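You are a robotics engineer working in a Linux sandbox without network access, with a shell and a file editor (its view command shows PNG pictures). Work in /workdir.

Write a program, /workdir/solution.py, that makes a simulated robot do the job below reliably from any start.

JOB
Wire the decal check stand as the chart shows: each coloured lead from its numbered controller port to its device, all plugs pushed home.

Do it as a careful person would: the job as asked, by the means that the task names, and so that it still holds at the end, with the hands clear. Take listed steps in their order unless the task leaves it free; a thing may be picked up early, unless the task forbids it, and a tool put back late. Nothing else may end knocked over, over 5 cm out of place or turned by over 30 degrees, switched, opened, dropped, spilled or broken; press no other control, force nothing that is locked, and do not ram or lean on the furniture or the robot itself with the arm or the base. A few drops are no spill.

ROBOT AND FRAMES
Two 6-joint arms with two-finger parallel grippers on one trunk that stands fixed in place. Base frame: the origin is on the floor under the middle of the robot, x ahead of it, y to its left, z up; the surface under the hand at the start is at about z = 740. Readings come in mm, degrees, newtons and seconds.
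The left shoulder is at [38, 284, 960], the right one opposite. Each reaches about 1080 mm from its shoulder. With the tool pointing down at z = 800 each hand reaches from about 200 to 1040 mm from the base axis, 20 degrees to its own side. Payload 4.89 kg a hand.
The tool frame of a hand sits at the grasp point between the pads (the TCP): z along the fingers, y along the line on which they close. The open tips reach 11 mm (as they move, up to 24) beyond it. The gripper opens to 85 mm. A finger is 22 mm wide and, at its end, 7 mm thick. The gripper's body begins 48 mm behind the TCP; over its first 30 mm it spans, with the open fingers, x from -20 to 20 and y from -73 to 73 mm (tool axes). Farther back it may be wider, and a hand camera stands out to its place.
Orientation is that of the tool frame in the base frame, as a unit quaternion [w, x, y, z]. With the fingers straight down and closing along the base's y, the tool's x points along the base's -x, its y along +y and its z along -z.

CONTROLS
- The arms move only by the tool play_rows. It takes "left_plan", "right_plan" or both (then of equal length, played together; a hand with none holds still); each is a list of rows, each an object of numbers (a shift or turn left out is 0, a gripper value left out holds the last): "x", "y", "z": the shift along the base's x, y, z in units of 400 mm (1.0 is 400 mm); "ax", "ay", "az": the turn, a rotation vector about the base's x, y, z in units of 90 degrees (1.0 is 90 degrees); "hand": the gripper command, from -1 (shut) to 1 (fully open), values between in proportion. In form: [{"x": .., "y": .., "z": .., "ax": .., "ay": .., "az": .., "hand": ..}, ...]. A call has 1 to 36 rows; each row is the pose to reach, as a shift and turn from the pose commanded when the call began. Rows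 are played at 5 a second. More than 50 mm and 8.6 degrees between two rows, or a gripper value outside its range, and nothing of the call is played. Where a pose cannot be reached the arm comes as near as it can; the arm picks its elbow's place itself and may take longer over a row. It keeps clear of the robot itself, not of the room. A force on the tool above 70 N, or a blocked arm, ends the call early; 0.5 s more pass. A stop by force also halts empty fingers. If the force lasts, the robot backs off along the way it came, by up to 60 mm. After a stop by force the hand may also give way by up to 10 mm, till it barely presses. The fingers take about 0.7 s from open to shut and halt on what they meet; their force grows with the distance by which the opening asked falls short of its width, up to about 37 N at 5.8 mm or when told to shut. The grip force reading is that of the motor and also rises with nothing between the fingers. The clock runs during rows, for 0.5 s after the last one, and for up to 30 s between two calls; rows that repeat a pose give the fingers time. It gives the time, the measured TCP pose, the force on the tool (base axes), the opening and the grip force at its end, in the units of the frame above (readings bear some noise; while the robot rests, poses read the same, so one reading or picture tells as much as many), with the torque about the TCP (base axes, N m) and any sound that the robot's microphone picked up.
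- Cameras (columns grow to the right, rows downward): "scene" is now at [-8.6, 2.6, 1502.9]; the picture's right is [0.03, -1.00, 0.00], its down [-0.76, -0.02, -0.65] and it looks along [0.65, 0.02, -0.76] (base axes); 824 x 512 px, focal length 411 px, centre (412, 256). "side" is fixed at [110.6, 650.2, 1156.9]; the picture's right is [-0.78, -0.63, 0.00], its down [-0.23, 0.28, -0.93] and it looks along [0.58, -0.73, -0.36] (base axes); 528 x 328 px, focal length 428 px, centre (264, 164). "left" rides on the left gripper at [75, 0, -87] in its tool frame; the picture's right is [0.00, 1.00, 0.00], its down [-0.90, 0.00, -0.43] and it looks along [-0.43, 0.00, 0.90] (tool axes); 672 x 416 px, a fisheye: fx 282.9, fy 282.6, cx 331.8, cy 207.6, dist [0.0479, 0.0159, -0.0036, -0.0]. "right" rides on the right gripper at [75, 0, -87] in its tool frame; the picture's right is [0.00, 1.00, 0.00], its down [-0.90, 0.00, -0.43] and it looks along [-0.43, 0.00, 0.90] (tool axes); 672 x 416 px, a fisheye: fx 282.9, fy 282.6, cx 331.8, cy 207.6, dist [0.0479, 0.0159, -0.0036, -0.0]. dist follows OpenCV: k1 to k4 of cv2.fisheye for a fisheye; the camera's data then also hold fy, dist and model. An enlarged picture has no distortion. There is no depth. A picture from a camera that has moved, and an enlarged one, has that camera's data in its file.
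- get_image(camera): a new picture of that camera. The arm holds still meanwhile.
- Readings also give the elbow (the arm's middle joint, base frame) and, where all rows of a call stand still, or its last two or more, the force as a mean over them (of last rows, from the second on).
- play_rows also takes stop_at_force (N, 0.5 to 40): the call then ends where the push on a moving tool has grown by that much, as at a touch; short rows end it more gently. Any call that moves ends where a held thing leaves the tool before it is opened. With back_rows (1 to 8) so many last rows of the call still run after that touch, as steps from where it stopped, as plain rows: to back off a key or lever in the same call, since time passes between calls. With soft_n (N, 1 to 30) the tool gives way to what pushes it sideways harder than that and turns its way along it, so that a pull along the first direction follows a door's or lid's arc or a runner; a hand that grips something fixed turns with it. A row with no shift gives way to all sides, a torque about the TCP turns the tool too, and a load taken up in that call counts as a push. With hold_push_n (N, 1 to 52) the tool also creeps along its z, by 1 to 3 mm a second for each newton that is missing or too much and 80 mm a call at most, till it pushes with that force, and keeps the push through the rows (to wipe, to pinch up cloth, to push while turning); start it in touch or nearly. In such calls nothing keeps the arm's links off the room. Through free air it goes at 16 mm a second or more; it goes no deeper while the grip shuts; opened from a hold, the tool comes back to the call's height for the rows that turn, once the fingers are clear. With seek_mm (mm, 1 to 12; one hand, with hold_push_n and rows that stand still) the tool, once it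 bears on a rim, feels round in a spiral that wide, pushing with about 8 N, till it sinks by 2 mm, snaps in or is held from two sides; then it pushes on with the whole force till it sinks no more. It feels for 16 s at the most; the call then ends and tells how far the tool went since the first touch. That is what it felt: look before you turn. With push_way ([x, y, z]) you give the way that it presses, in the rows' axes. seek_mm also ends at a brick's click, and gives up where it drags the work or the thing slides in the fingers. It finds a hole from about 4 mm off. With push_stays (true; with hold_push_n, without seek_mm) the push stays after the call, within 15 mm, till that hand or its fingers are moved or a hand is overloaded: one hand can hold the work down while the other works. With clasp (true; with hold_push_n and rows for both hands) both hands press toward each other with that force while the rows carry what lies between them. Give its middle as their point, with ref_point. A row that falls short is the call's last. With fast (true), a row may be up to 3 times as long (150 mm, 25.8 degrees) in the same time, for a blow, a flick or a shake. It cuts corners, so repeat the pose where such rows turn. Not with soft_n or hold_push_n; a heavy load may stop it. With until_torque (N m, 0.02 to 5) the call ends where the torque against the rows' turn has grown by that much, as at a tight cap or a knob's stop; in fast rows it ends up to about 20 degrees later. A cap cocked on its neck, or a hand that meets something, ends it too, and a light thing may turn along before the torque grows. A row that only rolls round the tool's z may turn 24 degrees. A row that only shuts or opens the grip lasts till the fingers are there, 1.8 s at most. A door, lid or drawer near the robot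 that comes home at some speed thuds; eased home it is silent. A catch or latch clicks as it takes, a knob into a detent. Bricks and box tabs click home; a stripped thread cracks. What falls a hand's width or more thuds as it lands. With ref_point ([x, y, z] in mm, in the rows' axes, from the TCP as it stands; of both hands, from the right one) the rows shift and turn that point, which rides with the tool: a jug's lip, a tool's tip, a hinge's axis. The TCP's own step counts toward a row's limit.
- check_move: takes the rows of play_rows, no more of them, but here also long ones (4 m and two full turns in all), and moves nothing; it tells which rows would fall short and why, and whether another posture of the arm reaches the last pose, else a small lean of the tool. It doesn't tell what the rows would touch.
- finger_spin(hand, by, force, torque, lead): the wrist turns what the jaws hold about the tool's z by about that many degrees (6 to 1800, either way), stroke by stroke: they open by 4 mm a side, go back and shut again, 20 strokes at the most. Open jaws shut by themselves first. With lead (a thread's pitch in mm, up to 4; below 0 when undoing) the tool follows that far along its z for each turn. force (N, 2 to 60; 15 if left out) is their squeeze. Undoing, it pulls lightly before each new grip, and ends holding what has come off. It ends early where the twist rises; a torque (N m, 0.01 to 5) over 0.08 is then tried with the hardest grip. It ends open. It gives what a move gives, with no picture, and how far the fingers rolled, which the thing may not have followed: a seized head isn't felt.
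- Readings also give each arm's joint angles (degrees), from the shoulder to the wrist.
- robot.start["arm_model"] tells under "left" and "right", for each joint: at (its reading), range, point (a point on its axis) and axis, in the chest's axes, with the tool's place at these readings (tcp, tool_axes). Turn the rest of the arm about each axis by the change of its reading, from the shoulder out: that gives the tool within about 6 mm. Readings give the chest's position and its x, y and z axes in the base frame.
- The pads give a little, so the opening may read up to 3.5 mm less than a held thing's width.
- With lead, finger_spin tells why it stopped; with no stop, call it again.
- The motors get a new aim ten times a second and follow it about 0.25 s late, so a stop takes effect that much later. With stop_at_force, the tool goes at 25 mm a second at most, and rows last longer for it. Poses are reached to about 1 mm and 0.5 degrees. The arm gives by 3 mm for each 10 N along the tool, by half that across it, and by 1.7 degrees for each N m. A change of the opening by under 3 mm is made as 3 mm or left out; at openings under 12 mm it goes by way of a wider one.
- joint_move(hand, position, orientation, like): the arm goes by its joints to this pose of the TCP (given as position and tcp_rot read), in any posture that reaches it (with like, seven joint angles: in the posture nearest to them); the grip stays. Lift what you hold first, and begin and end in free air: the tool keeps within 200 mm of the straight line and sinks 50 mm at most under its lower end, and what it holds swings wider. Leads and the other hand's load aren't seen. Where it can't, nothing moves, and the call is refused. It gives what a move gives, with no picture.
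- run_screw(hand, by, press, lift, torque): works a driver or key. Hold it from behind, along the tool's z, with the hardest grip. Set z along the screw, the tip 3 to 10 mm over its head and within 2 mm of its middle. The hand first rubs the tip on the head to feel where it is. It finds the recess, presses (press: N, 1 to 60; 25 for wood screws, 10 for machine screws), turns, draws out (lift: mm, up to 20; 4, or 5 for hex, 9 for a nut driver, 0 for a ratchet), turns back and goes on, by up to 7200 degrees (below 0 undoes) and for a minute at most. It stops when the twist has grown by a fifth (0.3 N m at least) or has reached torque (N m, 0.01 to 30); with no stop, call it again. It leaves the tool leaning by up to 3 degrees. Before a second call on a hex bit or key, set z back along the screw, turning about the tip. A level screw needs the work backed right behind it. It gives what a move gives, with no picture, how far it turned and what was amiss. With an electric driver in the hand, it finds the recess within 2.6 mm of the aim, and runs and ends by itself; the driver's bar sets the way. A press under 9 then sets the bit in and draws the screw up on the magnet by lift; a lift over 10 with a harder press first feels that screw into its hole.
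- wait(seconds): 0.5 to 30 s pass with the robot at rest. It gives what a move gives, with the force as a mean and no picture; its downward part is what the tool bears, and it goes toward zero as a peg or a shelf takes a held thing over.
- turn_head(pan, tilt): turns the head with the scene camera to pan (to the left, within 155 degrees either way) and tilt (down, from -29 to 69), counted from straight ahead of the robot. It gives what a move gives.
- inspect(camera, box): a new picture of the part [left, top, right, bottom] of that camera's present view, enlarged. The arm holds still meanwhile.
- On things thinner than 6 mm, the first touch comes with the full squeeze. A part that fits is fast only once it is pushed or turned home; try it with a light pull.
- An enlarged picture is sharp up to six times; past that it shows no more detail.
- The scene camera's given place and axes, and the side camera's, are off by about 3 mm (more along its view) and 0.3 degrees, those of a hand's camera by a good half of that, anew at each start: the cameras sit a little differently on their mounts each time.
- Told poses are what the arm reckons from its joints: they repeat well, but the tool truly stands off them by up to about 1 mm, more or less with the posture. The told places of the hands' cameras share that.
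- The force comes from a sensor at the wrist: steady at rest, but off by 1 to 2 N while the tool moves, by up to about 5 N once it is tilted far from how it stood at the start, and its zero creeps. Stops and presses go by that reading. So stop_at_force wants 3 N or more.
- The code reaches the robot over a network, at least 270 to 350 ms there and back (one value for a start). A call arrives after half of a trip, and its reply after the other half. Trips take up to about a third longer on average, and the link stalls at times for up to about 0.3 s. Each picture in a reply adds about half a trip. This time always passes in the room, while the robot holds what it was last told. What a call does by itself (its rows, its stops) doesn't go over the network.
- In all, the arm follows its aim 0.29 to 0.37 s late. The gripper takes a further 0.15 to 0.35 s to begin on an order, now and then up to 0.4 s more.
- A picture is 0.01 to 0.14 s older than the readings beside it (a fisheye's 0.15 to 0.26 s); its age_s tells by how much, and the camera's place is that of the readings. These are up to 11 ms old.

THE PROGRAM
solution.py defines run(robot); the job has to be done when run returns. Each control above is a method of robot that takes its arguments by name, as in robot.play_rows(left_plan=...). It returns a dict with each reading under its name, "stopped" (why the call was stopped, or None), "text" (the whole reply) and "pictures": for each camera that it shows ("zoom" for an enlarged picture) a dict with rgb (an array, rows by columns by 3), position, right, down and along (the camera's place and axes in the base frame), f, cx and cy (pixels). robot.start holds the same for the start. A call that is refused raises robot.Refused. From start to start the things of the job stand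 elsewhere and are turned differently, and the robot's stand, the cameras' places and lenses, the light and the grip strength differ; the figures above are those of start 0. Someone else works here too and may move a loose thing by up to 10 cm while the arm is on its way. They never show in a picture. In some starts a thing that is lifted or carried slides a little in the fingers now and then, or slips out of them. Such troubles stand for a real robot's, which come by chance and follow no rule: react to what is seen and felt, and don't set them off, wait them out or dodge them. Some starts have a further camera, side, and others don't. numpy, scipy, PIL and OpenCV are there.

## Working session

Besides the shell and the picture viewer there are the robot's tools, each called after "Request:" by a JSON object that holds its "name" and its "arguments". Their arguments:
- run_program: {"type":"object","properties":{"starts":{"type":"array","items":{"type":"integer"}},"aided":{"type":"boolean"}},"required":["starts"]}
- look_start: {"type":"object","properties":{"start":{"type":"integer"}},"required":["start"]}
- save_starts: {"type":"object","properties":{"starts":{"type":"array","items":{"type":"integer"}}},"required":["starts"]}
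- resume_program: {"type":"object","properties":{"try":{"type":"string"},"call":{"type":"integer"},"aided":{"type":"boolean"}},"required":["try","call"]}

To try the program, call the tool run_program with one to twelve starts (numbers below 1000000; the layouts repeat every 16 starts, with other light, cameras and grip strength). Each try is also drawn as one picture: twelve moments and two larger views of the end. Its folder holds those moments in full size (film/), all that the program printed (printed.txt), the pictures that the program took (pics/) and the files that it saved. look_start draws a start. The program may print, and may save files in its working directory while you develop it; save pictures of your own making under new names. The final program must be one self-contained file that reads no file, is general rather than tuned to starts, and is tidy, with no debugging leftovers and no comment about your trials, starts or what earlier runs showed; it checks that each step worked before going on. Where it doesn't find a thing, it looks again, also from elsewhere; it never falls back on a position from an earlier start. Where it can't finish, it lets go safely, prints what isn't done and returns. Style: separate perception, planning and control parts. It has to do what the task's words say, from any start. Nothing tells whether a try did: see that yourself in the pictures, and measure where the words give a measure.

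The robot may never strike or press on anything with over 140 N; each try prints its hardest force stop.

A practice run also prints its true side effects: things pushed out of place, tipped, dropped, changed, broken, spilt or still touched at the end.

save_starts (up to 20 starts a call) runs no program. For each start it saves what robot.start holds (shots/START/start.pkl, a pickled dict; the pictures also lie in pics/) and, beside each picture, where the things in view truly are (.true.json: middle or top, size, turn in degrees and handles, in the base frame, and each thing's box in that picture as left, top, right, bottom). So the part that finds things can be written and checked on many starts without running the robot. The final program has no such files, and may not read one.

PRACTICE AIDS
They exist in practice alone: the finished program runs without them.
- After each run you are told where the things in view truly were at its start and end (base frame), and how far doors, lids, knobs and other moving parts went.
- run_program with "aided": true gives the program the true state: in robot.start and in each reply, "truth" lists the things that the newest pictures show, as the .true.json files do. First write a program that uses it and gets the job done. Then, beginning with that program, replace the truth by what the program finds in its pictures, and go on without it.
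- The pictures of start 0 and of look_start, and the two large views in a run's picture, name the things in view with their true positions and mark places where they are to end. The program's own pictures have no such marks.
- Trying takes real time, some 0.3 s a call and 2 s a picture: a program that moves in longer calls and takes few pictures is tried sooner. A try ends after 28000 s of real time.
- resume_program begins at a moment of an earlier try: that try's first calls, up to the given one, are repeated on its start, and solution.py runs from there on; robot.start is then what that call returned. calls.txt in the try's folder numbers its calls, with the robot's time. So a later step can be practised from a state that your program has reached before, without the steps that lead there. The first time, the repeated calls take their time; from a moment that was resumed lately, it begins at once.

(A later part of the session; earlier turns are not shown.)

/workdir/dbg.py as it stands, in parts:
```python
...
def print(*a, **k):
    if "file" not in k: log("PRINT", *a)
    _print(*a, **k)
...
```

```bash
cd /workdir; cat src/d_plan.py src/e_control.py
```

```text
# ---------------------------------------------------------------------------- planning

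LEAN = 3.0                  # keeps the wrist back from the devices
FINGER_WIDTH = 22.0
FINGER_THICKNESS = 7.0
FINGER_REACH = 24.0         # of the nearly shut tips beyond the TCP
SHOULDERS = {"left": np.array([38.0, 284.0]), "right": np.array([38.0, -284.0])}
ARM_REACH = 925.0           # level distance from the shoulder, tool down
LYING_Z = TABLE_Z + BODY_HEIGHT / 2
PINCH_OPENING = 15.0
LITTLE = 4                  # mm2 of clutter that count as none


@dataclass
class Pose:
    position: np.ndarray
    yaw: float
    lean: float = LEAN

    @property
    def rotation(self):
        return tool_rotation(self.yaw, self.lean)

    def shifted(self, shift):
        return replace(self, position=self.position + shift)

    def towards(self, other, part):
        return Pose(*(mine + part * (its - mine) for mine, its in
                      ((self.position, other.position), (self.yaw, other.yaw), (self.lean, other.lean))))


def pose_of_tips(place, yaw, lean=LEAN):
    """The pose that puts the middle of the nearly shut finger tips at a place."""
    return Pose(place - tool_rotation(yaw, lean).apply([0, 0, FINGER_REACH]), yaw, lean)


def in_tool(plug, position, rotation):
    return replace(plug, place=rotation.inv().apply(plug.place - position), axes=rotation.inv().apply(plug.axes))


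def in_room(held, position, rotation):
    return replace(held, place=position + rotation.apply(held.place), axes=rotation.apply(held.axes))


def aim_plug(held, tip, yaw):
    """The pose that holds a plug level along `yaw` with its tip at a place; `held` is in tool axes."""
    lean = float(np.clip(np.degrees(np.arctan2(held.axes[0, 2], -held.axes[0, 0])), -2, 20))
    return Pose(tip - tool_rotation(yaw, lean).apply(held.tip), yaw, lean)


def stretch(hand, *places):
    return max(np.linalg.norm(place[:2] - SHOULDERS[hand]) for place in places)


def best_hand(*places):
    return min(HANDS, key=lambda hand: stretch(hand, *places))


def hand_has_room(stand, place, yaw):
    """Whether a hand that reaches down here keeps off the stand and the plugs in it."""
    turn, gap = np.radians(yaw - stand.yaw), stand.gap(place)
    if gap < 24 + 33 * abs(np.sin(turn)) + 70 * max(-np.cos(turn), 0):
        return False
    return all(np.hypot(max(gap - 28, 0), stand.side(place) - stand.side(port.place)) > 38
               for port in stand.ports if port.done)


def finger_clutter(obstacles, place, yaw, opening):
    """The area of the things that the fingers would land on or sweep together."""
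    along, across = FINGER_WIDTH / 2 + 1.5, opening / 2 + FINGER_THICKNESS + 1.5
    return obstacles.area(place, yaw, (-along, along), (-across, across))


@dataclass
class Grasp:
    """How the fingers take a plug or a cord; `clutter` is the area of what is in their way."""
    pose: Pose
    opening: float
    clutter: float
    cost: float


def plan_grasp(stand, obstacles, plug):
    """The grasp of a plug that keeps the fingers off all else, or at least above the cords on the table."""
    end, half = BODY_LENGTH / 2, plug.kind.width / 2
    on_it = (obstacles.area(plug.place, plug.yaw, (-end, end + plug.kind.nose), (-half, half))
             + obstacles.area(plug.place, plug.yaw, (-end - SLEEVE_LENGTH, -end), (-5, 5)))
    grasps = []
    for ahead in (-3.0, 1.0, -7.0):
        for play, aside in ((6, 0), (4, 0), (5, 2.5), (5, -2.5), (2.5, 0)):
            place, opening = plug.place + [ahead, aside, 0] @ plug.axes, 2 * (half + play)
            beside = finger_clutter(obstacles, place, plug.yaw, opening)
            place[2] = TABLE_Z + (CORD_WIDTH + 0.6 if beside > LITTLE else 1.5)
            clutter = beside + on_it + 200 * (not hand_has_room(stand, place, plug.yaw))
            cost = (0.05 * (6 - play) + 0.04 * abs(aside) + 0.05 * abs(ahead + 3)
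                    + (clutter > LITTLE) * (0.5 + clutter / 200))
            grasps.append(Grasp(pose_of_tips(place, plug.yaw), opening, clutter, cost))
    return min(grasps, key=lambda grasp: grasp.cost)


def plan_pinches(stand, obstacles, cord):
    """The grasps of a cord at those of its points where the fingers have room: {index: grasp}."""
    pinches = {}
    for index in range(3, len(cord) - 3):
        before, after = cord[index] - cord[index - 3], cord[index + 3] - cord[index]
        yaw = stand.yaw + wrap(2 * (yaw_of(before + after) - stand.yaw)) / 2
        place = np.array([*cord[index - 2:index + 3, :2].mean(0), TABLE_Z + 0.8])
        if hand_has_room(stand, place, yaw) and stand.gap(place) < stand.room - 8:
            clutter = finger_clutter(obstacles, place, yaw, PINCH_OPENING)
            cost = ((clutter > LITTLE) * (1 + clutter / 40) + max(26 - obstacles.distance(place[None])[0], 0) / 20
                    + abs(wrap(yaw_of(after) - yaw_of(before))) / 60)
            pinches[index] = Grasp(pose_of_tips(place, yaw, 0.0), PINCH_OPENING, clutter, cost)
    return pinches


def trail(chain, ways, step, count):
    """Drag the first point of a chain along each of the ways; yields how the chains lie after each step."""
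    links = np.linalg.norm(np.diff(chain, axis=0), axis=1)
    chains = np.repeat(chain[None], len(ways), axis=0)
    for _ in range(count):
        chains[:, 0] += step * ways
        for k, link in enumerate(links):
            slack = chains[:, k + 1] - chains[:, k]
            chains[:, k + 1] = chains[:, k] + slack * link / (np.linalg.norm(slack, axis=1)[:, None] + 1e-9)
        yield chains


@dataclass
class Pull:
    """Pinch a cord at `start`, where it runs away from its plug along `yaw`, and draw it to `goal`."""
    start: np.ndarray
    yaw: float
    goal: np.ndarray
    cost: float


def plan_pull(stand, obstacles, end, port):
    """The pull at its cord that draws a plug out from under other leads to a free place, or None."""
    plug, cord = end.plug, end.cord
    beyond = max([0] + [distance + 14 for distance, _ in end.crossings if distance < 140])
    costs = {index: pinch.cost + index * CORD_STEP / 150 + 2 * (index * CORD_STEP < beyond)
             for index, pinch in plan_pinches(stand, obstacles, cord).items() if index * CORD_STEP >= 24}
    half_width = max(abs(stand.side(other.place)) for other in stand.ports) + 50
    turns, pulls = np.arange(-105, 106, 15), []
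    for index in sorted(costs, key=costs.get)[:12:3]:
        yaw = yaw_of(cord[index + 3] - cord[index - 3])
        chain = np.vstack([cord[index:0:-2], cord[0], plug.place]) * [1, 1, 0] + LYING_Z * UP
        on_the_way = costs[index] + (turns / 120) ** 2
        for count, chains in enumerate(trail(chain, heading(yaw + turns), 5.0, 40), 1):
            pinch, place = chains[:, 0], chains[:, -1]
            axis = (place - chains[:, -2]) / np.linalg.norm(place - chains[:, -2], axis=1)[:, None]
            on_the_way = on_the_way + 0.012 + 0.2 * (obstacles.distance(pinch) < 10)
            clearance = np.min([obstacles.distance(place + ahead * axis) for ahead in (-18, 0, 16)], axis=0)
            strays = np.c_[85 - stand.gap(place), stand.gap(place) - stand.room + 55, 100 - stand.gap(pinch),
                           stand.gap(pinch) - stand.room, np.abs(stand.side(chains)).max(1) - half_width]
            for other in stand.seated(plug.colour):
                slack = CORD_LENGTH - 50 - index * CORD_STEP
                strays = np.c_[strays, np.linalg.norm(pinch - stand.home(other).tail, axis=1) - slack]
            cost = (on_the_way + np.maximum(38 - clearance, 0) / 9 + 1.2 * (obstacles.distance(chains).min(1) < 5)
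                    + np.maximum(strays, 0).sum(1) / 15 + 0.6 * (1 - axis @ heading(stand.yaw))
                    + np.linalg.norm(place - port.place, axis=1) / 600 + max(beyond + 60 - 5 * count, 0) / 25)
            if count >= 7:
                pulls.append(Pull(cord[index], yaw, pinch[cost.argmin()].copy(), cost.min()))
    return min(pulls, key=lambda pull: pull.cost, default=None)


def under_arc(stand, ports, place):
    """Whether a plug at this place would lie under or inside the cord between two ports."""
    right, left = sorted(stand.side(port.place) for port in ports)
    half = (left - right) / 2
    off_middle = max(abs(stand.side(place) - right - half) - 25, 0) / half
    depth = np.sqrt(max(CORD_LENGTH ** 2 / 4 - half ** 2, 0))
    return off_middle < 1 and stand.gap(place) < 70 + depth * (1 - off_middle ** 1.7)


def is_hooked(stand, end, port):
    """Whether carrying this plug to the port would wind its cord round one that is plugged in."""
    for distance, colour in end.crossings:
        sides = [stand.side(other.place) for other in stand.seated(colour)]
        if sides and distance < 140 and not min(sides) < stand.side(port.place) < max(sides):
            return True
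    return False


@dataclass
class Step:
    end: LooseEnd
    port: Port
    obstacles: Obstacles
    cost: float


def plan_steps(view, loose, setbacks, pulls):
    """The plugs that could be put in next, the most promising first.

    A lead that is begun is finished first. Else the one goes first that lies on top and whose cord will
    cover the fewest loose plugs, and of its plugs the one that need not be carried across the other.
    `setbacks` and `pulls` count for each port what has been tried.
    """
    stand, steps = view.stand, []
    for colour, ends in loose.items():
        ports = stand.free(colour)
        ends = sorted(ends, key=lambda end: stand.side(end.cord[len(end.cord) // 2:]).mean())
        others = [end.plug.place for other in loose if other != colour for end in loose[other]]
        lead_cost = -3.0
        if len(ports) == 2:
            lead_cost = (0.5 * sum(under_arc(stand, ports, place) for place in others)
                         + sum(1.6 - distance / 200 for end in ends for distance, other in end.crossings
                               if not stand.seated(other)))
        if ends and len(ends) < len(ports):
            ports.sort(key=lambda port: np.linalg.norm(port.place - ends[0].plug.place))
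        for end, port in zip(ends, ports):
            plug = end.plug
            obstacles = view.obstacles(colour, end.cord[:20], plug)
            cost = (lead_cost + min(plan_grasp(stand, obstacles, plug).cost, 1.0) + 0.5 * is_hooked(stand, end, port)
                    + stand.gap(plug.place) / 400 + 1.5 * setbacks[port] + 0.5 * max(pulls[port] - 1, 0)
                    + 2 * (plug.score < 0.2))
            if len(ends) == 2:
                other = ends[end is ends[0]].plug
                beyond = (stand.side(port.place) - stand.side(other.place)) * (1 if end is ends[0] else -1)
                cost += np.clip((beyond + 45) / 20, 0, 3) + np.linalg.norm(plug.place - port.place) / 1000
            steps.append(Step(end, port, obstacles, cost))
    return sorted(steps, key=lambda step: step.cost)


# ---------------------------------------------------------------------------- control

WIDE_OPEN = 85.0
FREE_STEP, CARRY_STEP, TURN_STEP = 45.0, 20.0, 8.0      # for each row
MOST_ROWS = 36


class Setback(Exception):
    """A step did not work; the job looks again and goes on."""


class Body:
    """The robot's arms, grippers and cameras."""

    def __init__(self, robot):
        self.robot = robot
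        self.readings = dict(robot.start)
        self.aims = {hand: self.measured(hand) for hand in HANDS}      # as commanded: position, rotation
        self.poses = {hand: Pose(np.zeros(3), 0.0) for hand in HANDS}
        self.camera_errors = {camera: np.zeros(3) for camera in ("scene", *HANDS)}
        self.grip_boxes = {}
        for hand in HANDS:
            self.take_over(hand)
            position, rotation = self.aims[hand]
            corners = block_corners(np.zeros(3), 0, (-45, 50), (-26, 26), (19,))
            self.grip_boxes[hand] = Picture(robot.start["pictures"][hand]).box_round(position + rotation.apply(corners))

    def call(self, name, **arguments):
        try:
            reply = getattr(self.robot, name)(**arguments)
        except self.robot.Refused as refusal:
            raise Setback(f"{name} was refused ({refusal})") from refusal
        self.readings.update(reply)
        return reply

    def measured(self, hand):
        quaternion = np.roll(self.readings[hand + "_tcp_rot"], -1)
        return np.array(self.readings[hand + "_position"], float), Rotation.from_quat(quaternion)

    def opening(self, hand):
        return self.readings[hand + "_gripper_width"]

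    def holds(self, hand, width):
        return abs(self.opening(hand) - width) < 1.3

    def take_over(self, hand):
        """Go on from where the hand really is."""
        position, rotation = self.aims[hand] = self.measured(hand)
        yaw = self.poses[hand].yaw
        yaw += wrap(yaw_of(rotation.apply([0, 1, 0])) - 90 - yaw)
        self.poses[hand] = Pose(position, yaw, float(np.degrees(np.arcsin(rotation.apply([0, 0, 1]) @ heading(yaw)))))

    def play(self, paths, opening=None, **options):
        """Play equally long lists of poses, one for each hand named; gives the last reply."""
        length = len(next(iter(paths.values())))
        for first in range(0, length, MOST_ROWS):
            plans = {}
            for hand, path in paths.items():
                position, rotation = self.aims[hand]
                plans[hand + "_plan"] = rows = []
                for pose in path[first:first + MOST_ROWS]:
                    values = np.r_[(pose.position - position) / 400,
                                   (pose.rotation * rotation.inv()).as_rotvec(degrees=True) / 90]
                    rows.append(dict(zip(("x", "y", "z", "ax", "ay", "az"), map(float, values))))
                    if opening is not None:
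                        rows[-1]["hand"] = float(min(2 * opening / WIDE_OPEN - 1, 1))
            reply = self.call("play_rows", **plans, **options)
            for hand, path in paths.items():
                pose = self.poses[hand] = path[:first + MOST_ROWS][-1]
                self.aims[hand] = pose.position, pose.rotation
                if reply["stopped"] or "hold_push_n" in options:
                    self.take_over(hand)
            if reply["stopped"]:
                break
        return reply

    def path(self, hand, goals, step):
        path = [self.poses[hand]]
        for goal in goals:
            start = path[-1]
            count = 1 + int(max(np.linalg.norm(goal.position - start.position) / step,
                                np.hypot(goal.yaw - start.yaw, goal.lean - start.lean) / TURN_STEP))
            path += [start.towards(goal, k / count) for k in range(1, count + 1)]
        return path[1:]

    def move(self, routes, opening=None, step=FREE_STEP, **options):
        """Take each hand through its list of poses; it is a setback if one doesn't arrive."""
        paths = {hand: self.path(hand, goals, step) for hand, goals in routes.items()}
        length = max(map(len, paths.values())) + 1
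        reply = self.play({hand: path + path[-1:] * (length - len(path)) for hand, path in paths.items()},
                          opening, **options)
        if reply["stopped"]:
            raise Setback(reply["stopped"])
        for hand in routes:
            if np.linalg.norm(self.measured(hand)[0] - self.poses[hand].position) > 8:
                raise Setback(f"the {hand} hand fell short of its goal")

    def feel(self, hand, goals, force, step):
        """Move through poses till something holds the hand back; gives the way that is left."""
        self.play({hand: self.path(hand, goals, step) + goals[-1:]}, stop_at_force=force)
        return goals[-1].position - self.measured(hand)[0]

    def set_fingers(self, hand, opening):
        self.play({hand: [self.poses[hand]] * 4}, opening)
        return self.opening(hand)

    def push(self, hand, way, force, **options):
        """Press along `way`; tells whether a catch was heard."""
        reply = self.play({hand: [self.poses[hand]] * 10}, hold_push_n=force, push_way=list(map(float, way)), **options)
        return any(sound in reply["text"] for sound in ("snap", "click"))

    def look(self, camera, box=None):
        """A picture, or an enlarged part of it, with the camera's known error taken off."""
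        if box is None:
            picture = Picture(self.call("get_image", camera=camera)["pictures"][camera])
        else:
            picture = Picture(self.call("inspect", camera=camera, box=box)["pictures"]["zoom"])
        error = self.camera_errors[camera]
        picture.position += self.measured(camera)[1].apply(error) if camera in HANDS else error
        return picture
```

```bash
cd /workdir; cat src/f_job.py; cat mk.py dbg.py dev.py lg.sh hv.py t9.py x1.py
```

```text
# ---------------------------------------------------------------------------- the job

PARKING = {"left": Pose(np.array([520.0, 560.0, 1120.0]), 0.0), "right": Pose(np.array([520.0, -580.0, 1120.0]), 0.0)}
HEAD_TURNS = ((-5, 47), (12, 42), (-22, 52))
TRAVEL_Z = 940.0            # of the TCP, over the stand's boxes and what stands near
HOVER = 85.0                # over a grasp, for the look at the plug
LIFT = 55.0                 # takes a carried plug over those that are plugged in
FIRST_PUSH, LAST_PUSH = 22.0, 28.0
MOST_ROUNDS = 36


class Job:
    def __init__(self, robot):
        self.body = Body(robot)
        self.stand = None
        self.overview = None
        self.setbacks, self.pulls = Counter(), Counter()     # for each port

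    # ---- getting to know the stand

    def zoom(self, origin, yaw, ahead, aside, heights):
        corners = block_corners(np.array([origin[0], origin[1], 0.0]), yaw, ahead, aside, heights)
        return self.body.look("scene", self.overview.box_round(corners))

    def read_stand(self):
        """Find the ports with the head, and from the chart the colour that each takes."""
        for pan, tilt in HEAD_TURNS:
            self.body.call("turn_head", pan=pan, tilt=tilt)
            self.overview = self.body.look("scene")
            for near in find_controller(self.overview):
                zooms = [self.zoom(near, 0, (-80, 30), aside, (TABLE_Z, TABLE_Z + BOX_HEIGHT))
                         for aside in ((-170, 170), (130, 470), (-470, -130))]
                stand = find_stand(zooms, near)
                if stand is None:
                    continue
                chart = read_chart(self.zoom(stand.middle, stand.yaw, (140, 260), (-190, 190), (820, 1090)))
                if assign_colours(stand, chart, [read_label(stand, device, zooms) for device in stand.devices]):
                    return stand
        return None

    def survey_pose(self, side, gap):
        rotation = tool_rotation(self.stand.yaw, 30)
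        camera = self.stand.at(gap, side, self.stand.middle[2] + 125)
        return Pose(camera - rotation.apply([75, 0, -87]), self.stand.yaw, 30)

    def survey(self):
        """Measure the ports with each hand's own camera, which is set true by its view of the fingers."""
        body, stand = self.body, self.stand
        views = {hand: [] for hand in HANDS}
        for left, right, gap in ((280, -70, 205), (70, -280, 205), (170, -170, 190), (330, -20, 190), (20, -330, 190)):
            goals = {"left": self.survey_pose(left, gap), "right": self.survey_pose(right, gap)}
            body.move({hand: self.route(hand, goal) for hand, goal in goals.items()}, WIDE_OPEN)
            for hand in HANDS:
                views[hand].append((body.look(hand), *body.measured(hand)))
            if len(views["left"]) < 2:
                continue
            errors = {hand: camera_error(views[hand]) for hand in HANDS}
            places = {hand: locate_ports(stand, [picture.moved(rotation.apply(errors[hand]))
                                                 for picture, _, rotation in views[hand]]) for hand in HANDS}
            if all(found is not None for found in places.values()):
                break
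        else:
            return False
        shift = np.mean(list(places.values()), axis=(0, 1)) - np.mean([port.place for port in stand.ports], axis=0)
        body.camera_errors = {**errors, "scene": shift}
        self.overview = self.overview.moved(shift)
        stand.middle = stand.middle + shift
        stand.yaw = yaw_of(np.mean([found[PORT_COUNT] - found[-1] for found in places.values()], axis=0)) - 90
        for index, port in enumerate(stand.ports):
            port.place = port.place + shift
            port.seen_by = {hand: found[index] for hand, found in places.items()}
        return True

    # ---- moving about

    def route(self, hand, goal):
        """From where the hand is to a pose, keeping high on the way."""
        start = self.body.poses[hand]
        if np.linalg.norm((goal.position - start.position)[:2]) < 250 and min(start.position[2], goal.position[2]) > 820:
            return [goal]
        high = [pose.shifted((TRAVEL_Z - pose.position[2]) * UP) for pose in (start, goal) if pose.position[2] < TRAVEL_Z]
        return [*high, goal]

    def park(self):
        routes = {hand: self.route(hand, PARKING[hand]) for hand in HANDS
                  if np.linalg.norm(self.body.poses[hand].position - PARKING[hand].position) > 5}
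        if routes:
            self.body.move(routes)

    def hover(self, hand, place, yaw):
        """Hold the open hand over a place and take a picture."""
        yaw = self.stand.yaw + wrap(yaw - self.stand.yaw)
        self.body.move({hand: self.route(hand, pose_of_tips(place + HOVER * UP, yaw))}, WIDE_OPEN)
        return self.body.look(hand)

    # ---- looking at the leads

    def view_table(self, camera):
        """The table before the stand as the head sees it, or one half of it as a hand does."""
        stand, body = self.stand, self.body
        self.park()
        if camera == "scene":
            picture = self.zoom(stand.middle, stand.yaw, (-320, 0), (-520, 520), (TABLE_Z, TABLE_Z + BOX_HEIGHT))
        else:
            side = 200 if camera == "left" else -200
            body.move({camera: [Pose(stand.at(40, side, TABLE_Z + 330), stand.yaw, 0.0)]}, WIDE_OPEN)
            corners = block_corners(stand.at(0, side, TABLE_Z), stand.yaw, (-330, 0), (-290, 290), (0,))
            picture = body.look(camera, body.look(camera).box_round(corners))
        stand.room = stand.room or measure_room(picture, stand)
        sheet = level_sheet(stand.at(0, 0, LYING_Z), stand.yaw, (-stand.room - 20, 10), (-560, 560), 1.0)
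        return picture, TableView(picture, sheet, stand)

    def next_step(self):
        """Look the table over, from elsewhere if need be; gives the view and the best step, or None."""
        stand = self.stand
        for camera in ("scene", *HANDS):
            picture, view = self.view_table(camera)
            if camera == "scene":
                row = TableView(picture, level_sheet(stand.middle, stand.yaw, (-90, 40), (-460, 460), 1.0), stand, -50)
                doubtful = [port for port in stand.ports
                            if port.done and row.match(stand.home(port), (0,), (8, 4)).score < 0.15]
                if not all([self.check_port(port) for port in doubtful]):
                    picture, view = self.view_table(camera)
            steps = plan_steps(view, view.loose_ends(), self.setbacks, self.pulls)
            if steps:
                return view, steps[0]
        return None

    def close_look(self, hand, plug):
        """Find a plug again from right above it; gives it with its grasp."""
        for _ in range(3):
            sheet = level_sheet(plug.place, plug.yaw, (-100, 60), (-80, 80), 0.5)
            view = TableView(self.hover(hand, plug.place, plug.yaw), sheet, self.stand)
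            plugs = [p for p in view.plugs(plug.colour, plug.kind) if p.score > 0.25]
            if not plugs:
                raise Setback(f"the {plug.colour} plug is not where it was")
            seen = min(plugs, key=lambda p: np.linalg.norm(p.place - plug.place) - 40 * p.score)
            log("close", seen.place - plug.place, round(wrap(seen.yaw - plug.yaw)), round(seen.score, 2))
            if np.linalg.norm(seen.place - plug.place) < 15 and abs(wrap(seen.yaw - plug.yaw)) < 20:
                return seen, plan_grasp(self.stand, view.obstacles(seen.colour, view.cord(seen, 60), seen), seen)
            plug = seen
        raise Setback(f"the {plug.colour} plug doesn't lie still")

    def look_at_grip(self, hand, held):
        """The held plug as it now sits between the fingers (tool axes)."""
        if not self.body.holds(hand, held.kind.width):
            raise Setback(f"the {held.colour} plug has left the fingers")
        picture = self.body.look(hand, self.body.grip_boxes[hand])
        frame = self.body.measured(hand)
        seen = in_tool(find_held_plug(picture, in_room(held, *frame)), *frame)
        log("held", seen.place - held.place, round(seen.score, 2),
            round(float(np.degrees(np.arcsin(seen.axes[0] @ held.axes[2]))), 1))
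        return seen

    def check_port(self, port):
        """Look at a port from close by, and press its plug home if that stands out; tells whether one is in."""
        stand, hand = self.stand, best_hand(port.place)
        home = stand.home(port, hand)
        picture = self.hover(hand, home.tail, stand.yaw)
        view = TableView(picture, level_sheet(home.place, stand.yaw, (-70, 40), (-60, 60), 0.5), stand, -20)
        seen = view.match(home, (0,), (12, 3))
        stands_out = (home.place - seen.place) @ heading(stand.yaw)
        log("check", port.colour, port.name, round(seen.score, 2), round(stands_out, 1))
        port.done = seen.score > 0.2
        if port.done and stands_out > 2.2:
            pose = pose_of_tips(home.place - (stands_out + 3) * heading(stand.yaw) - 4 * UP, stand.yaw)
            self.grip(hand, Grasp(pose, port.kind.width + 9, 0, 0), (port.kind.width - 1.3, port.kind.width + 1.3))
            self.body.push(hand, heading(stand.yaw), LAST_PUSH)
            self.let_go(hand)
        return port.done

    # ---- handling plugs and cords

    def grip(self, hand, grasp, widths):
        """Go down on a thing and shut the fingers; they have to stop between the two widths."""
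        body = self.body
        pose = replace(grasp.pose, yaw=body.poses[hand].yaw + wrap(grasp.pose.yaw - body.poses[hand].yaw))
        body.move({hand: [pose.shifted(60 * UP), pose.shifted(36 * UP)]}, grasp.opening, step=12)
        left = body.feel(hand, [pose], 4, 4)
        log("down", left)
        if left[2] < -3:
            raise Setback("something lies in the fingers' way")
        width = body.set_fingers(hand, 0)
        log("width", width)
        if not widths[0] < width < widths[1]:
            raise Setback(f"the fingers stopped at {width} mm, which is not what they were to take")

    def let_go(self, hand):
        body = self.body
        body.set_fingers(hand, body.opening(hand) + 10)
        body.move({hand: [body.poses[hand].shifted(45 * UP - 4 * heading(self.stand.yaw))]}, step=15)

    def put_back(self, hand, pose):
        """Set a plug that is still held down where it was taken."""
        body, stand = self.body, self.stand
        if body.opening(hand) > 6:
            back = body.poses[hand].shifted(-max(50 - stand.gap(body.poses[hand].position), 0) * heading(stand.yaw))
            high = [p.shifted((pose.position[2] + LIFT - p.position[2]) * UP) for p in (back, pose)]
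            body.move({hand: [back]}, step=5)
            body.move({hand: high}, step=CARRY_STEP, stop_at_force=12)
            body.feel(hand, [pose], 4, 4)

    def carry(self, hand, held, port):
        """Bring a plug before its port, over the other plugs and clear of the stand; a snag stops it."""
        body, stand, way = self.body, self.stand, heading(self.stand.yaw)
        start = body.poses[hand]
        lifted = start.shifted(LIFT * UP - max(55 - stand.gap(start.position), 0) * way)
        goal = aim_plug(held, port.seen_by[hand] - 8 * way, stand.yaw)
        above = goal.shifted((lifted.position[2] - goal.position[2]) * UP - 8 * way)
        body.move({hand: [lifted, above, goal]}, step=CARRY_STEP, stop_at_force=min(6 + 2 * self.setbacks[port], 14))

    def insert(self, hand, held, port):
        """Push a plug home: it has to snap in or be seen all the way in."""
        body, way = self.body, heading(self.stand.yaw)
        for seek in (4, 7):
            seen = self.look_at_grip(hand, held)
            aim = aim_plug(seen, port.seen_by[hand] - 2.5 * way, self.stand.yaw)
            if abs(aim.rotation.apply(seen.axes[0])[2]) > 0.15:
                raise Setback(f"the {held.colour} plug has tipped in the fingers")
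            body.move({hand: [aim]}, step=5)
            for force, options in ((FIRST_PUSH, {"seek_mm": seek}), (LAST_PUSH, {})):
                heard = body.push(hand, way, force, **options)
                held = self.look_at_grip(hand, seen)
                depth = (in_room(held, *body.measured(hand)).tip - port.seen_by[hand]) @ way
                log("push", heard, round(depth - held.kind.nose, 1))
                if depth > held.kind.nose - (2.5 if heard else 1.2):
                    return
                if depth < 2:
                    break
            body.move({hand: [body.poses[hand].shifted(-(max(depth, 0) + 6) * way), aim.shifted(-5 * way)]}, step=5)
        raise Setback(f"the {held.colour} plug didn't go into {port.name}")

    def plug_in(self, hand, plug, grasp, port):
        body = self.body
        self.grip(hand, grasp, (plug.kind.width - 1.3, plug.kind.width + 1.3))
        taken_at = body.poses[hand]
        held = in_tool(plug, *body.measured(hand))
        held = replace(held, place=held.place * [1, 0, 1], axes=tool_rotation(0, LEAN).as_matrix())
        try:
            self.carry(hand, held, port)
            self.insert(hand, held, port)
        except Setback:
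            self.put_back(hand, taken_at)
            raise
        port.done = True
        self.let_go(hand)

    def pull_clear(self, colour, pull):
        """Pinch a cord and draw its plug along the table."""
        body, stand, hand = self.body, self.stand, best_hand(pull.start, pull.goal)
        start = np.array([*pull.start[:2], TABLE_Z + CORD_WIDTH / 2])
        picture = self.hover(hand, start, stand.yaw + wrap(2 * (pull.yaw - stand.yaw)) / 2)
        view = TableView(picture, level_sheet(start, pull.yaw, (-80, 80), (-70, 70), 0.5), stand)
        cord = view.follow(colour, start - 24 * heading(pull.yaw), pull.yaw, 60, doubt=10)
        pinches = plan_pinches(stand, view.obstacles(colour, cord), cord)
        if not pinches:
            raise Setback(f"the {colour} cord is not where it was")
        pinch = min(pinches.values(), key=lambda p: p.cost + np.linalg.norm((p.pose.position - start)[:2]) / 30)
        log("pinch", pinch.pose.position - start, pinch.clutter, round(pinch.cost, 1))
        self.grip(hand, pinch, (1.0, CORD_WIDTH + 2.5))
        pose = body.poses[hand]
        shift = (pull.goal - pull.start) * [1, 1, 0]
        goal = replace(pose.shifted(shift), yaw=pose.yaw + wrap(yaw_of(shift) - pull.yaw) / 2)
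        left = body.feel(hand, [pose.shifted(12 * UP), goal.shifted(12 * UP)], 5, CARRY_STEP)
        log("pulled", left, body.opening(hand))
        pose = body.poses[hand]
        body.feel(hand, [pose.shifted((goal.position[2] + 3 - pose.position[2]) * UP)], 4, 4)
        self.let_go(hand)

    def take_step(self, view, step):
        """Plug a loose end in, or first draw it clear if other things are in the way."""
        end, port = step.end, step.port
        hand = best_hand(end.plug.place, port.place)
        too_far = stretch(hand, end.plug.place) > ARM_REACH
        pull = plan_pull(self.stand, view.obstacles(end.plug.colour, end.cord, end.plug), end, port)
        may_pull = pull is not None and (too_far or (self.pulls[port] + self.setbacks[port]) % 4 < 3)
        balked = self.setbacks[port] > self.pulls[port] + 1
        if not (may_pull and (too_far or balked or is_hooked(self.stand, end, port))):
            plug, grasp = self.close_look(hand, end.plug)
            log("grasp", grasp.clutter, round(grasp.cost, 2))
            if grasp.clutter <= LITTLE or not may_pull:
                return self.plug_in(hand, plug, grasp, port)
        log("PULL", pull.start, round(pull.yaw), pull.goal - pull.start, round(pull.cost, 1))
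        self.pulls[port] += 1
        self.pull_clear(end.plug.colour, pull)

    # ---- the whole job

    def get_clear(self):
        """After a setback: let go of all that is held, and raise the hands."""
        for hand in HANDS:
            self.body.take_over(hand)
            if self.body.poses[hand].position[2] < TABLE_Z + HOVER:
                with suppress(Setback):
                    self.let_go(hand)

    def wire(self):
        """Plug in one loose end after the other, till a last look at every port finds nothing amiss."""
        ports = sorted(self.stand.ports, key=lambda port: self.stand.side(port.place))
        for _ in range(MOST_ROUNDS):
            step = None
            try:
                if all(port.done for port in ports) and all([self.check_port(port) for port in ports]):
                    return
                found = self.next_step()
                if found is None:
                    return
                view, step = found
                log("STEP", step.end.plug.colour, step.port.name, step.end.plug.place, round(step.end.plug.yaw),
                    round(step.end.plug.score, 2), round(step.cost, 1))
                self.take_step(view, step)
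            except Setback as trouble:
                print(f"Trying again: {trouble}.")
                if step is not None:
                    self.setbacks[step.port] += 1
                self.get_clear()

    def work(self):
        try:
            self.park()
            self.stand = self.read_stand()
            if self.stand is None or not self.survey():
                raise Setback("the stand's ports or its chart could not be made out")
            log("stand", self.stand.middle, round(self.stand.yaw, 2))
            self.wire()
            missing = [f"{port.colour} at {port.name}" for port in self.stand.ports if not port.done]
            print("Not done: " + ", ".join(missing) + "." if missing else "All leads are plugged in.")
        except Setback as trouble:
            print(f"No lead is plugged in: {trouble}.")
        with suppress(Setback):
            self.park()


def run(robot):
    Job(robot).work()
import glob,sys,re
src=''.join(open(f).read() for f in sorted(glob.glob('/workdir/src/*.py')))
if 'final' in sys.argv:
    import ast
    lines=src.split('\n'); drop=set()
    for n in ast.walk(ast.parse(src)):
        if isinstance(n,ast.Expr) and isinstance(n.value,ast.Call) and getattr(n.value.func,'id','')=='log':
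            drop|=set(range(n.lineno-1,n.end_lineno))
    src='\n'.join(l for i,l in enumerate(lines) if i not in drop)
else:
    src+=open('/workdir/dbg.py').read()
    for a in sys.argv[1:]: src+=open(a).read()
compile(src,'solution.py','exec')
open('/workdir/solution.py','w').write(src)


# ---- development only
import pickle as _pickle
np.set_printoptions(precision=1, suppress=True, linewidth=250)
_state = {"n": 0, "t": 0.0, "f": None, "pics": []}
def log(*a):
    if _state["f"] is None: _state["f"] = open("log.txt", "a")
    print("%d t%.0f" % (_state["n"], _state["t"]), *a, file=_state["f"], flush=True)
_print = print
def print(*a, **k):
    if "file" not in k: log("PRINT", *a)
    _print(*a, **k)
_call = Body.call
def _logged(self, name, **k):
    r = _call(self, name, **k)
    _state["n"] += 1; _state["t"] = r.get("time", _state["t"])
    extra = [l[:150] for l in r["text"].split("\n") if not l.startswith(("left", "right", "chest", "head", "time", "scene", "zoom"))]
    if name == "play_rows":
        hs = [h for h in HANDS if h + "_plan" in k]
        log("  .", len(k[hs[0] + "_plan"]), *[(r[h + "_position"], r[h + "_contact_force"], r[h + "_gripper_width"]) for h in hs], *extra)
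    if name in ("get_image", "inspect"):
        _state["pics"].append((_state["n"], k, {h: (self.readings[h + "_position"], self.readings[h + "_tcp_rot"]) for h in HANDS}, dict(self.camera_errors), r.get("truth")))
        _pickle.dump(_state["pics"], open("pics.pkl", "wb"))
    return r
Body.call = _logged
_run = run
def run(robot):
    job = Job(robot)
    try:
        job.work()
    finally:
        if job.stand: _pickle.dump(dict(middle=job.stand.middle, yaw=job.stand.yaw, ports=[(p.name, p.kind.name, p.place, p.seen_by, p.colour) for p in job.stand.ports]), open("stand.pkl", "wb"))
import glob,json,cv2,numpy as np,types,sys
def build(parts=None):
    src=''.join(open(f).read() for f in sorted(glob.glob('/workdir/src/*.py')))
    return src
def module():
    open('/workdir/_m.py','w').write(build())
    import importlib,_m; return importlib.reload(_m)
M=module()
def pic(path):
    path=path[:-4] if path.endswith('.png') else path
    d=json.load(open(path+'.json')); d['rgb']=cv2.imread(path+'.png')[...,::-1].copy(); return M.Picture(d)
from sheet import sheet
np.set_printoptions(precision=2,suppress=True,linewidth=200)
def pics(d):
    return [pic(p) for p in sorted(glob.glob(d+'/pics/*.png')) if not p.split('/')[-1].startswith('000')]
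import pickle
class Run:
    def __init__(s,d):
        s.d=d if d.startswith('runs') else 'runs/'+d
        s.meta=pickle.load(open(s.d+'/pics.pkl','rb'))
        s.files=[p for p in sorted(glob.glob(s.d+'/pics/*.png')) if not p.split('/')[-1].startswith('000')]
        s.at={m[0]:i for i,m in enumerate(s.meta)}
        d=pickle.load(open(s.d+'/stand.pkl','rb'))
        ports=[M.Port(n,[k for k in M.KINDS if k.name==kn][0],pl,sb,c) for n,kn,pl,sb,c in d['ports']]
        s.stand=M.Stand(d['middle'],d['yaw'],ports[:6],ports[6:])
    def file(s,n): return s.files[s.at[n]]
    def frame(s,n):
        m=s.meta[s.at[n]]; p,q=m[2][m[1]['camera']]; return np.array(p),M.Rotation.from_quat(np.roll(q,-1))
    def truth(s,n): return s.meta[s.at[n]][4]
    def pic(s,n):
        m=s.meta[s.at[n]]; P=pic(s.file(n)); c=m[1]['camera']; e=m[3][c]
        return P.moved(e if c=='scene' else s.frame(n)[1].apply(e))
    def crop(s,n,box=None):
        im=cv2.imread(s.file(n)); m=s.meta[s.at[n]][1]
        if box: im=im[box[1]:box[3],box[0]:box[2]]
        elif m['camera']!='scene' and 'box' not in m: im=im[60:340,192:472]
        im=cv2.resize(im,None,fx=2,fy=2) if im.shape[1]<400 else im.copy()
        cv2.putText(im,'%s:%d'%(s.d[9:],n),(3,22),0,0.8,(255,0,255),2); return im
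# lg.sh run [width] [filter]
grep -vE "   \. " runs/$1/log.txt | sed -E 's/([0-9]\.[0-9]{2})[0-9]+/\1/g; s/ from the left//; s/controller //; s/ +/ /g; s/\[ /[/g; s/Trying again: //; s/ 747\. ?\]/]/; s/the commanded.*//; s/, which is not.*//; s/\. /  /g; s/ +/ /g' | awk '/STEP/{printf "\n"} {if(!/STEP/){$2=""; if(!/PRINT|close|pinch/)$1=""}; printf "%s|",$0}' | sed -E 's/ +/ /g' | grep -E "${3:-.}" | cut -c1-${2:-400}; echo
from dev import *
import sys,re
# head views of a run, rectified, only those that differ:  hv.py run [n ...]
out=[]
for a in sys.argv[1:]:
    d,_,ns=a.partition(':'); r=Run(d); st=r.stand; last=None
    steps={}
    for l in open(r.d+'/log.txt'):
        w=l.split()
        if len(w)>3 and w[2]=='STEP': cur=int(w[0]); steps[cur]=w[3][0]
        elif len(w)>3 and w[2] in('PULL','STAGE','PRINT') and steps: steps[cur]+=' '+w[2].lower()
    ns=[int(n) for n in ns.split(',')] if ns else [m[0] for m in r.meta if m[1]['camera']=='scene' and m[0]>13]
    for n in ns:
        P=r.pic(n); sh=M.level_sheet(st.at(0,0,747),st.yaw,(-360,40),(-490,490),1.0)
        im=P.sample(sh.points())[::-1,::-1,::-1]; im=np.clip(im*170/np.median(im[im>0]),0,255).astype(np.uint8).copy()
        b=cv2.blur(im,(5,5)).astype(int)
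        if last is not None and (np.abs(b-last).max(2)>30).sum()<150: continue
        last=b; cv2.putText(im,'%s:%d %s'%(d[9:],n,steps.get(n,'')),(3,385),0,1.2,(255,0,255),2); out.append(im)
sheet(out,'v/a.png',*((490,4) if len(out)>12 else (660,3) if len(out)>4 else (980,2)))
from t8 import *
from collections import Counter
out=[]
for a in sys.argv[1:]:
    d,ns=a.split(':'); r=Run(d if '_' in d else '007_start'+d); st=r.stand
    for n in map(int,ns.split(',')):
        P,v,seated,_=stock(r,n); st.room=M.measure_room(P,st); t=time.time()
        loose=v.loose_ends(); steps=M.plan_steps(v,loose,Counter(),Counter()); t1=time.time(); im=base(P,v); txt=[]
        im[steps[0].obstacles.blocked>0]=im[steps[0].obstacles.blocked>0]*0.75
        for k,s in enumerate(steps):
            p=s.end.plug; g=M.plan_grasp(st,s.obstacles,p); h=M.is_hooked(st,s.end,s.port)
            txt.append('%s%d>%d %.1f%s%s'%(p.colour[0],st.side(p.place),st.side(s.port.place),s.cost,' H'*h,' c%d'%g.clutter*(g.clutter>4)))
            if h or g.clutter>4:
                u=M.plan_pull(st,v.obstacles(p.colour,s.end.cord,p),s.end,s.port)
                if u:
                    q=px(v,np.array([u.start,u.goal])); cv2.arrowedLine(im,tuple(map(int,q[0])),tuple(map(int,q[1])),(255,0,255),2); txt[-1]+=' p%.1f'%u.cost
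        print(d,n,round(t1-t,1),round(time.time()-t1,1),' | '.join(txt))
        out.append(im[::-1,::-1].copy())
sheet(out,'v/a.png',1000,2)

def mkbody(robot):
    b=Body.__new__(Body); b.robot=robot; b.readings=dict(robot.wait(seconds=0.5))
    b.aims={h:b.measured(h) for h in HANDS}; b.poses={h:Pose(np.zeros(3),0.0) for h in HANDS}
    b.camera_errors={c:np.zeros(3) for c in ("scene",*HANDS)}
    for h in HANDS: b.take_over(h)
    return b
def run(robot):
    import re
    b=mkbody(robot)
    def rows(hand,poses):
        position, rotation = b.aims[hand]
        return [dict(zip(("x","y","z","ax","ay","az"),map(float,np.r_[(p.position-position)/400,(p.rotation*rotation.inv()).as_rotvec(degrees=True)/90]))) for p in poses]
    for hand,y,z,yaw in (("right",-420,765,0),("right",-420,765,60),("right",-420,765,-60),("right",-420,856,0),("right",-420,940,0),("right",-250,765,0),("right",-250,856,0),("right",-100,765,0),("right",0,765,0),("right",100,765,0),("right",-550,765,0)):
        xs=np.arange(500,199,-20)
        r=robot.check_move(**{hand+"_plan":rows(hand,[Pose(np.array([x,y,z],float),yaw) for x in xs])})
        t=[l for l in r["text"].split("\n") if "row" in l]
        m=re.search(r"row (\d+)",t[0]) if t else None
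        _print(hand,y,z,yaw,xs[int(m.group(1))-1] if m else None,(t or [""])[0][:170])
```

```bash
cd /workdir; cat t8.py; cat sheet.py; ls runs | tr '\n' ' '; ls shots | tr '\n' ' '; python3 hv.py 008_start0:16 008_start13 2>&1 | tail -3; grep -n "STEP" runs/008_start13/log.txt | head -3
```

```text
from dev import *
import sys,time
def stock(r,n):
    st=r.stand; P=r.pic(n)
    row=M.TableView(P,M.level_sheet(st.middle,st.yaw,(-90,40),(-460,460),1.0),st,-99)
    for p in st.ports: p.done=row.match(st.home(p),(0,),(8,4)).score>0.25
    v=M.TableView(P,M.level_sheet(st.at(0,0,747),st.yaw,(-360,10),(-560,560),1.0),st)
    seated=[st.home(p) for p in st.ports if p.done]; loose={}
    for c in M.COLOURS:
        free=[p for p in st.ports if p.colour==c and not p.done]
        if free: loose[c]=[q for q in v.plugs(c,free[0].kind) if all(np.linalg.norm(v.sheet.behind(s.place,v.eye)-q.place)>25 for s in seated)][:len(free)]
    return P,v,seated,loose
def base(P,v):
    im=P.sample(v.sheet.points())[...,::-1]; return np.clip(im*170/np.median(im[im>0]),0,255).astype(np.uint8).copy()
def px(v,pts): return np.round(np.c_[v.sheet.cell(pts)[::-1]]).astype(np.int32)
if __name__=='__main__':
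  out=[]
  for a in sys.argv[1:]:
    d,ns=a.split(':'); r=Run('007_start'+d)
    for n in map(int,ns.split(',')):
        t=time.time(); P,v,seated,loose=stock(r,n); t1=time.time(); im=base(P,v); txt=[]
        txt.append(str(round(M.measure_room(P,r.stand))))
        for p in seated+sum(loose.values(),[]):
            c=v.cord(p); cv2.polylines(im,[px(v,c)],False,(0,0,0),1)
            X=v.crossings(p.colour,c)
            if p not in seated: txt.append('%s%d %d %s'%(p.colour[0],r.stand.side(p.place),len(c)*4,[(int(s),o[0]) for s,o in X]))
            for s,o in X: cv2.circle(im,tuple(map(int,px(v,c[int(s/4)][None])[0])),7,(255,0,255),1)
        print(d,n,round(t1-t,1),round(time.time()-t1,1),' | '.join(txt))
        out.append(im[::-1,::-1].copy())
  sheet(out,'v/a.png',1000,2)
import sys,glob,cv2,numpy as np
def sheet(files,out,w=400,cols=4):
    ims=[]
    for f in files:
        im=cv2.imread(f) if isinstance(f,str) else f
        im=cv2.resize(im,(w,int(im.shape[0]*w/im.shape[1])),interpolation=cv2.INTER_AREA)
        if isinstance(f,str): cv2.putText(im,f.split('/')[-1][:-4],(3,14),0,0.45,(255,0,255),1)
        ims.append(im)
    rows=[]
    for i in range(0,len(ims),cols):
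        r=ims[i:i+cols]; h=max(a.shape[0] for a in r); R=np.zeros((h,w*cols,3),np.uint8)
        for j,a in enumerate(r): R[:a.shape[0],j*w:(j+1)*w]=a
        rows.append(R)
    cv2.imwrite(out,np.vstack(rows))
if __name__=='__main__':
    sheet(sys.argv[4:],sys.argv[1],int(sys.argv[2]),int(sys.argv[3]))
002_start0 003_start0 004_start0 005_start0 006_start1 006_start12 006_start13 006_start14 006_start15 006_start2 006_start4 006_start5 006_start8 006_start9 007_start0 007_start13 007_start15 007_start2 008_start0 008_start12 008_start13 008_start15 008_start2 008_start5 009_start5 010_start15 0 1 10 11 12 13 14 15 2 3 4 5 6 7 8 9     m=s.meta[s.at[n]]; P=pic(s.file(n)); c=m[1]['camera']; e=m[3][c]
             ~~~~^^^
KeyError: 16
6:15 t22 STEP green device 5 from the left [ 780.7 -256.2  747. ] 18 0.51 1.8
24:29 t68 STEP green controller port 5 [ 766.1 -211.8  747. ] 39 0.47 -2.8
42:43 t106 STEP red controller port 6 [ 730.7 -315.7  747. ] 12 0.71 1.4
```

```bash
cd /workdir; python3 hv.py 008_start13 008_start15 2>&1 | tail -3; python3 -c "
import cv2; print(cv2.imread('v/a.png').shape)"
```

```text
(2800, 1960, 3)
```

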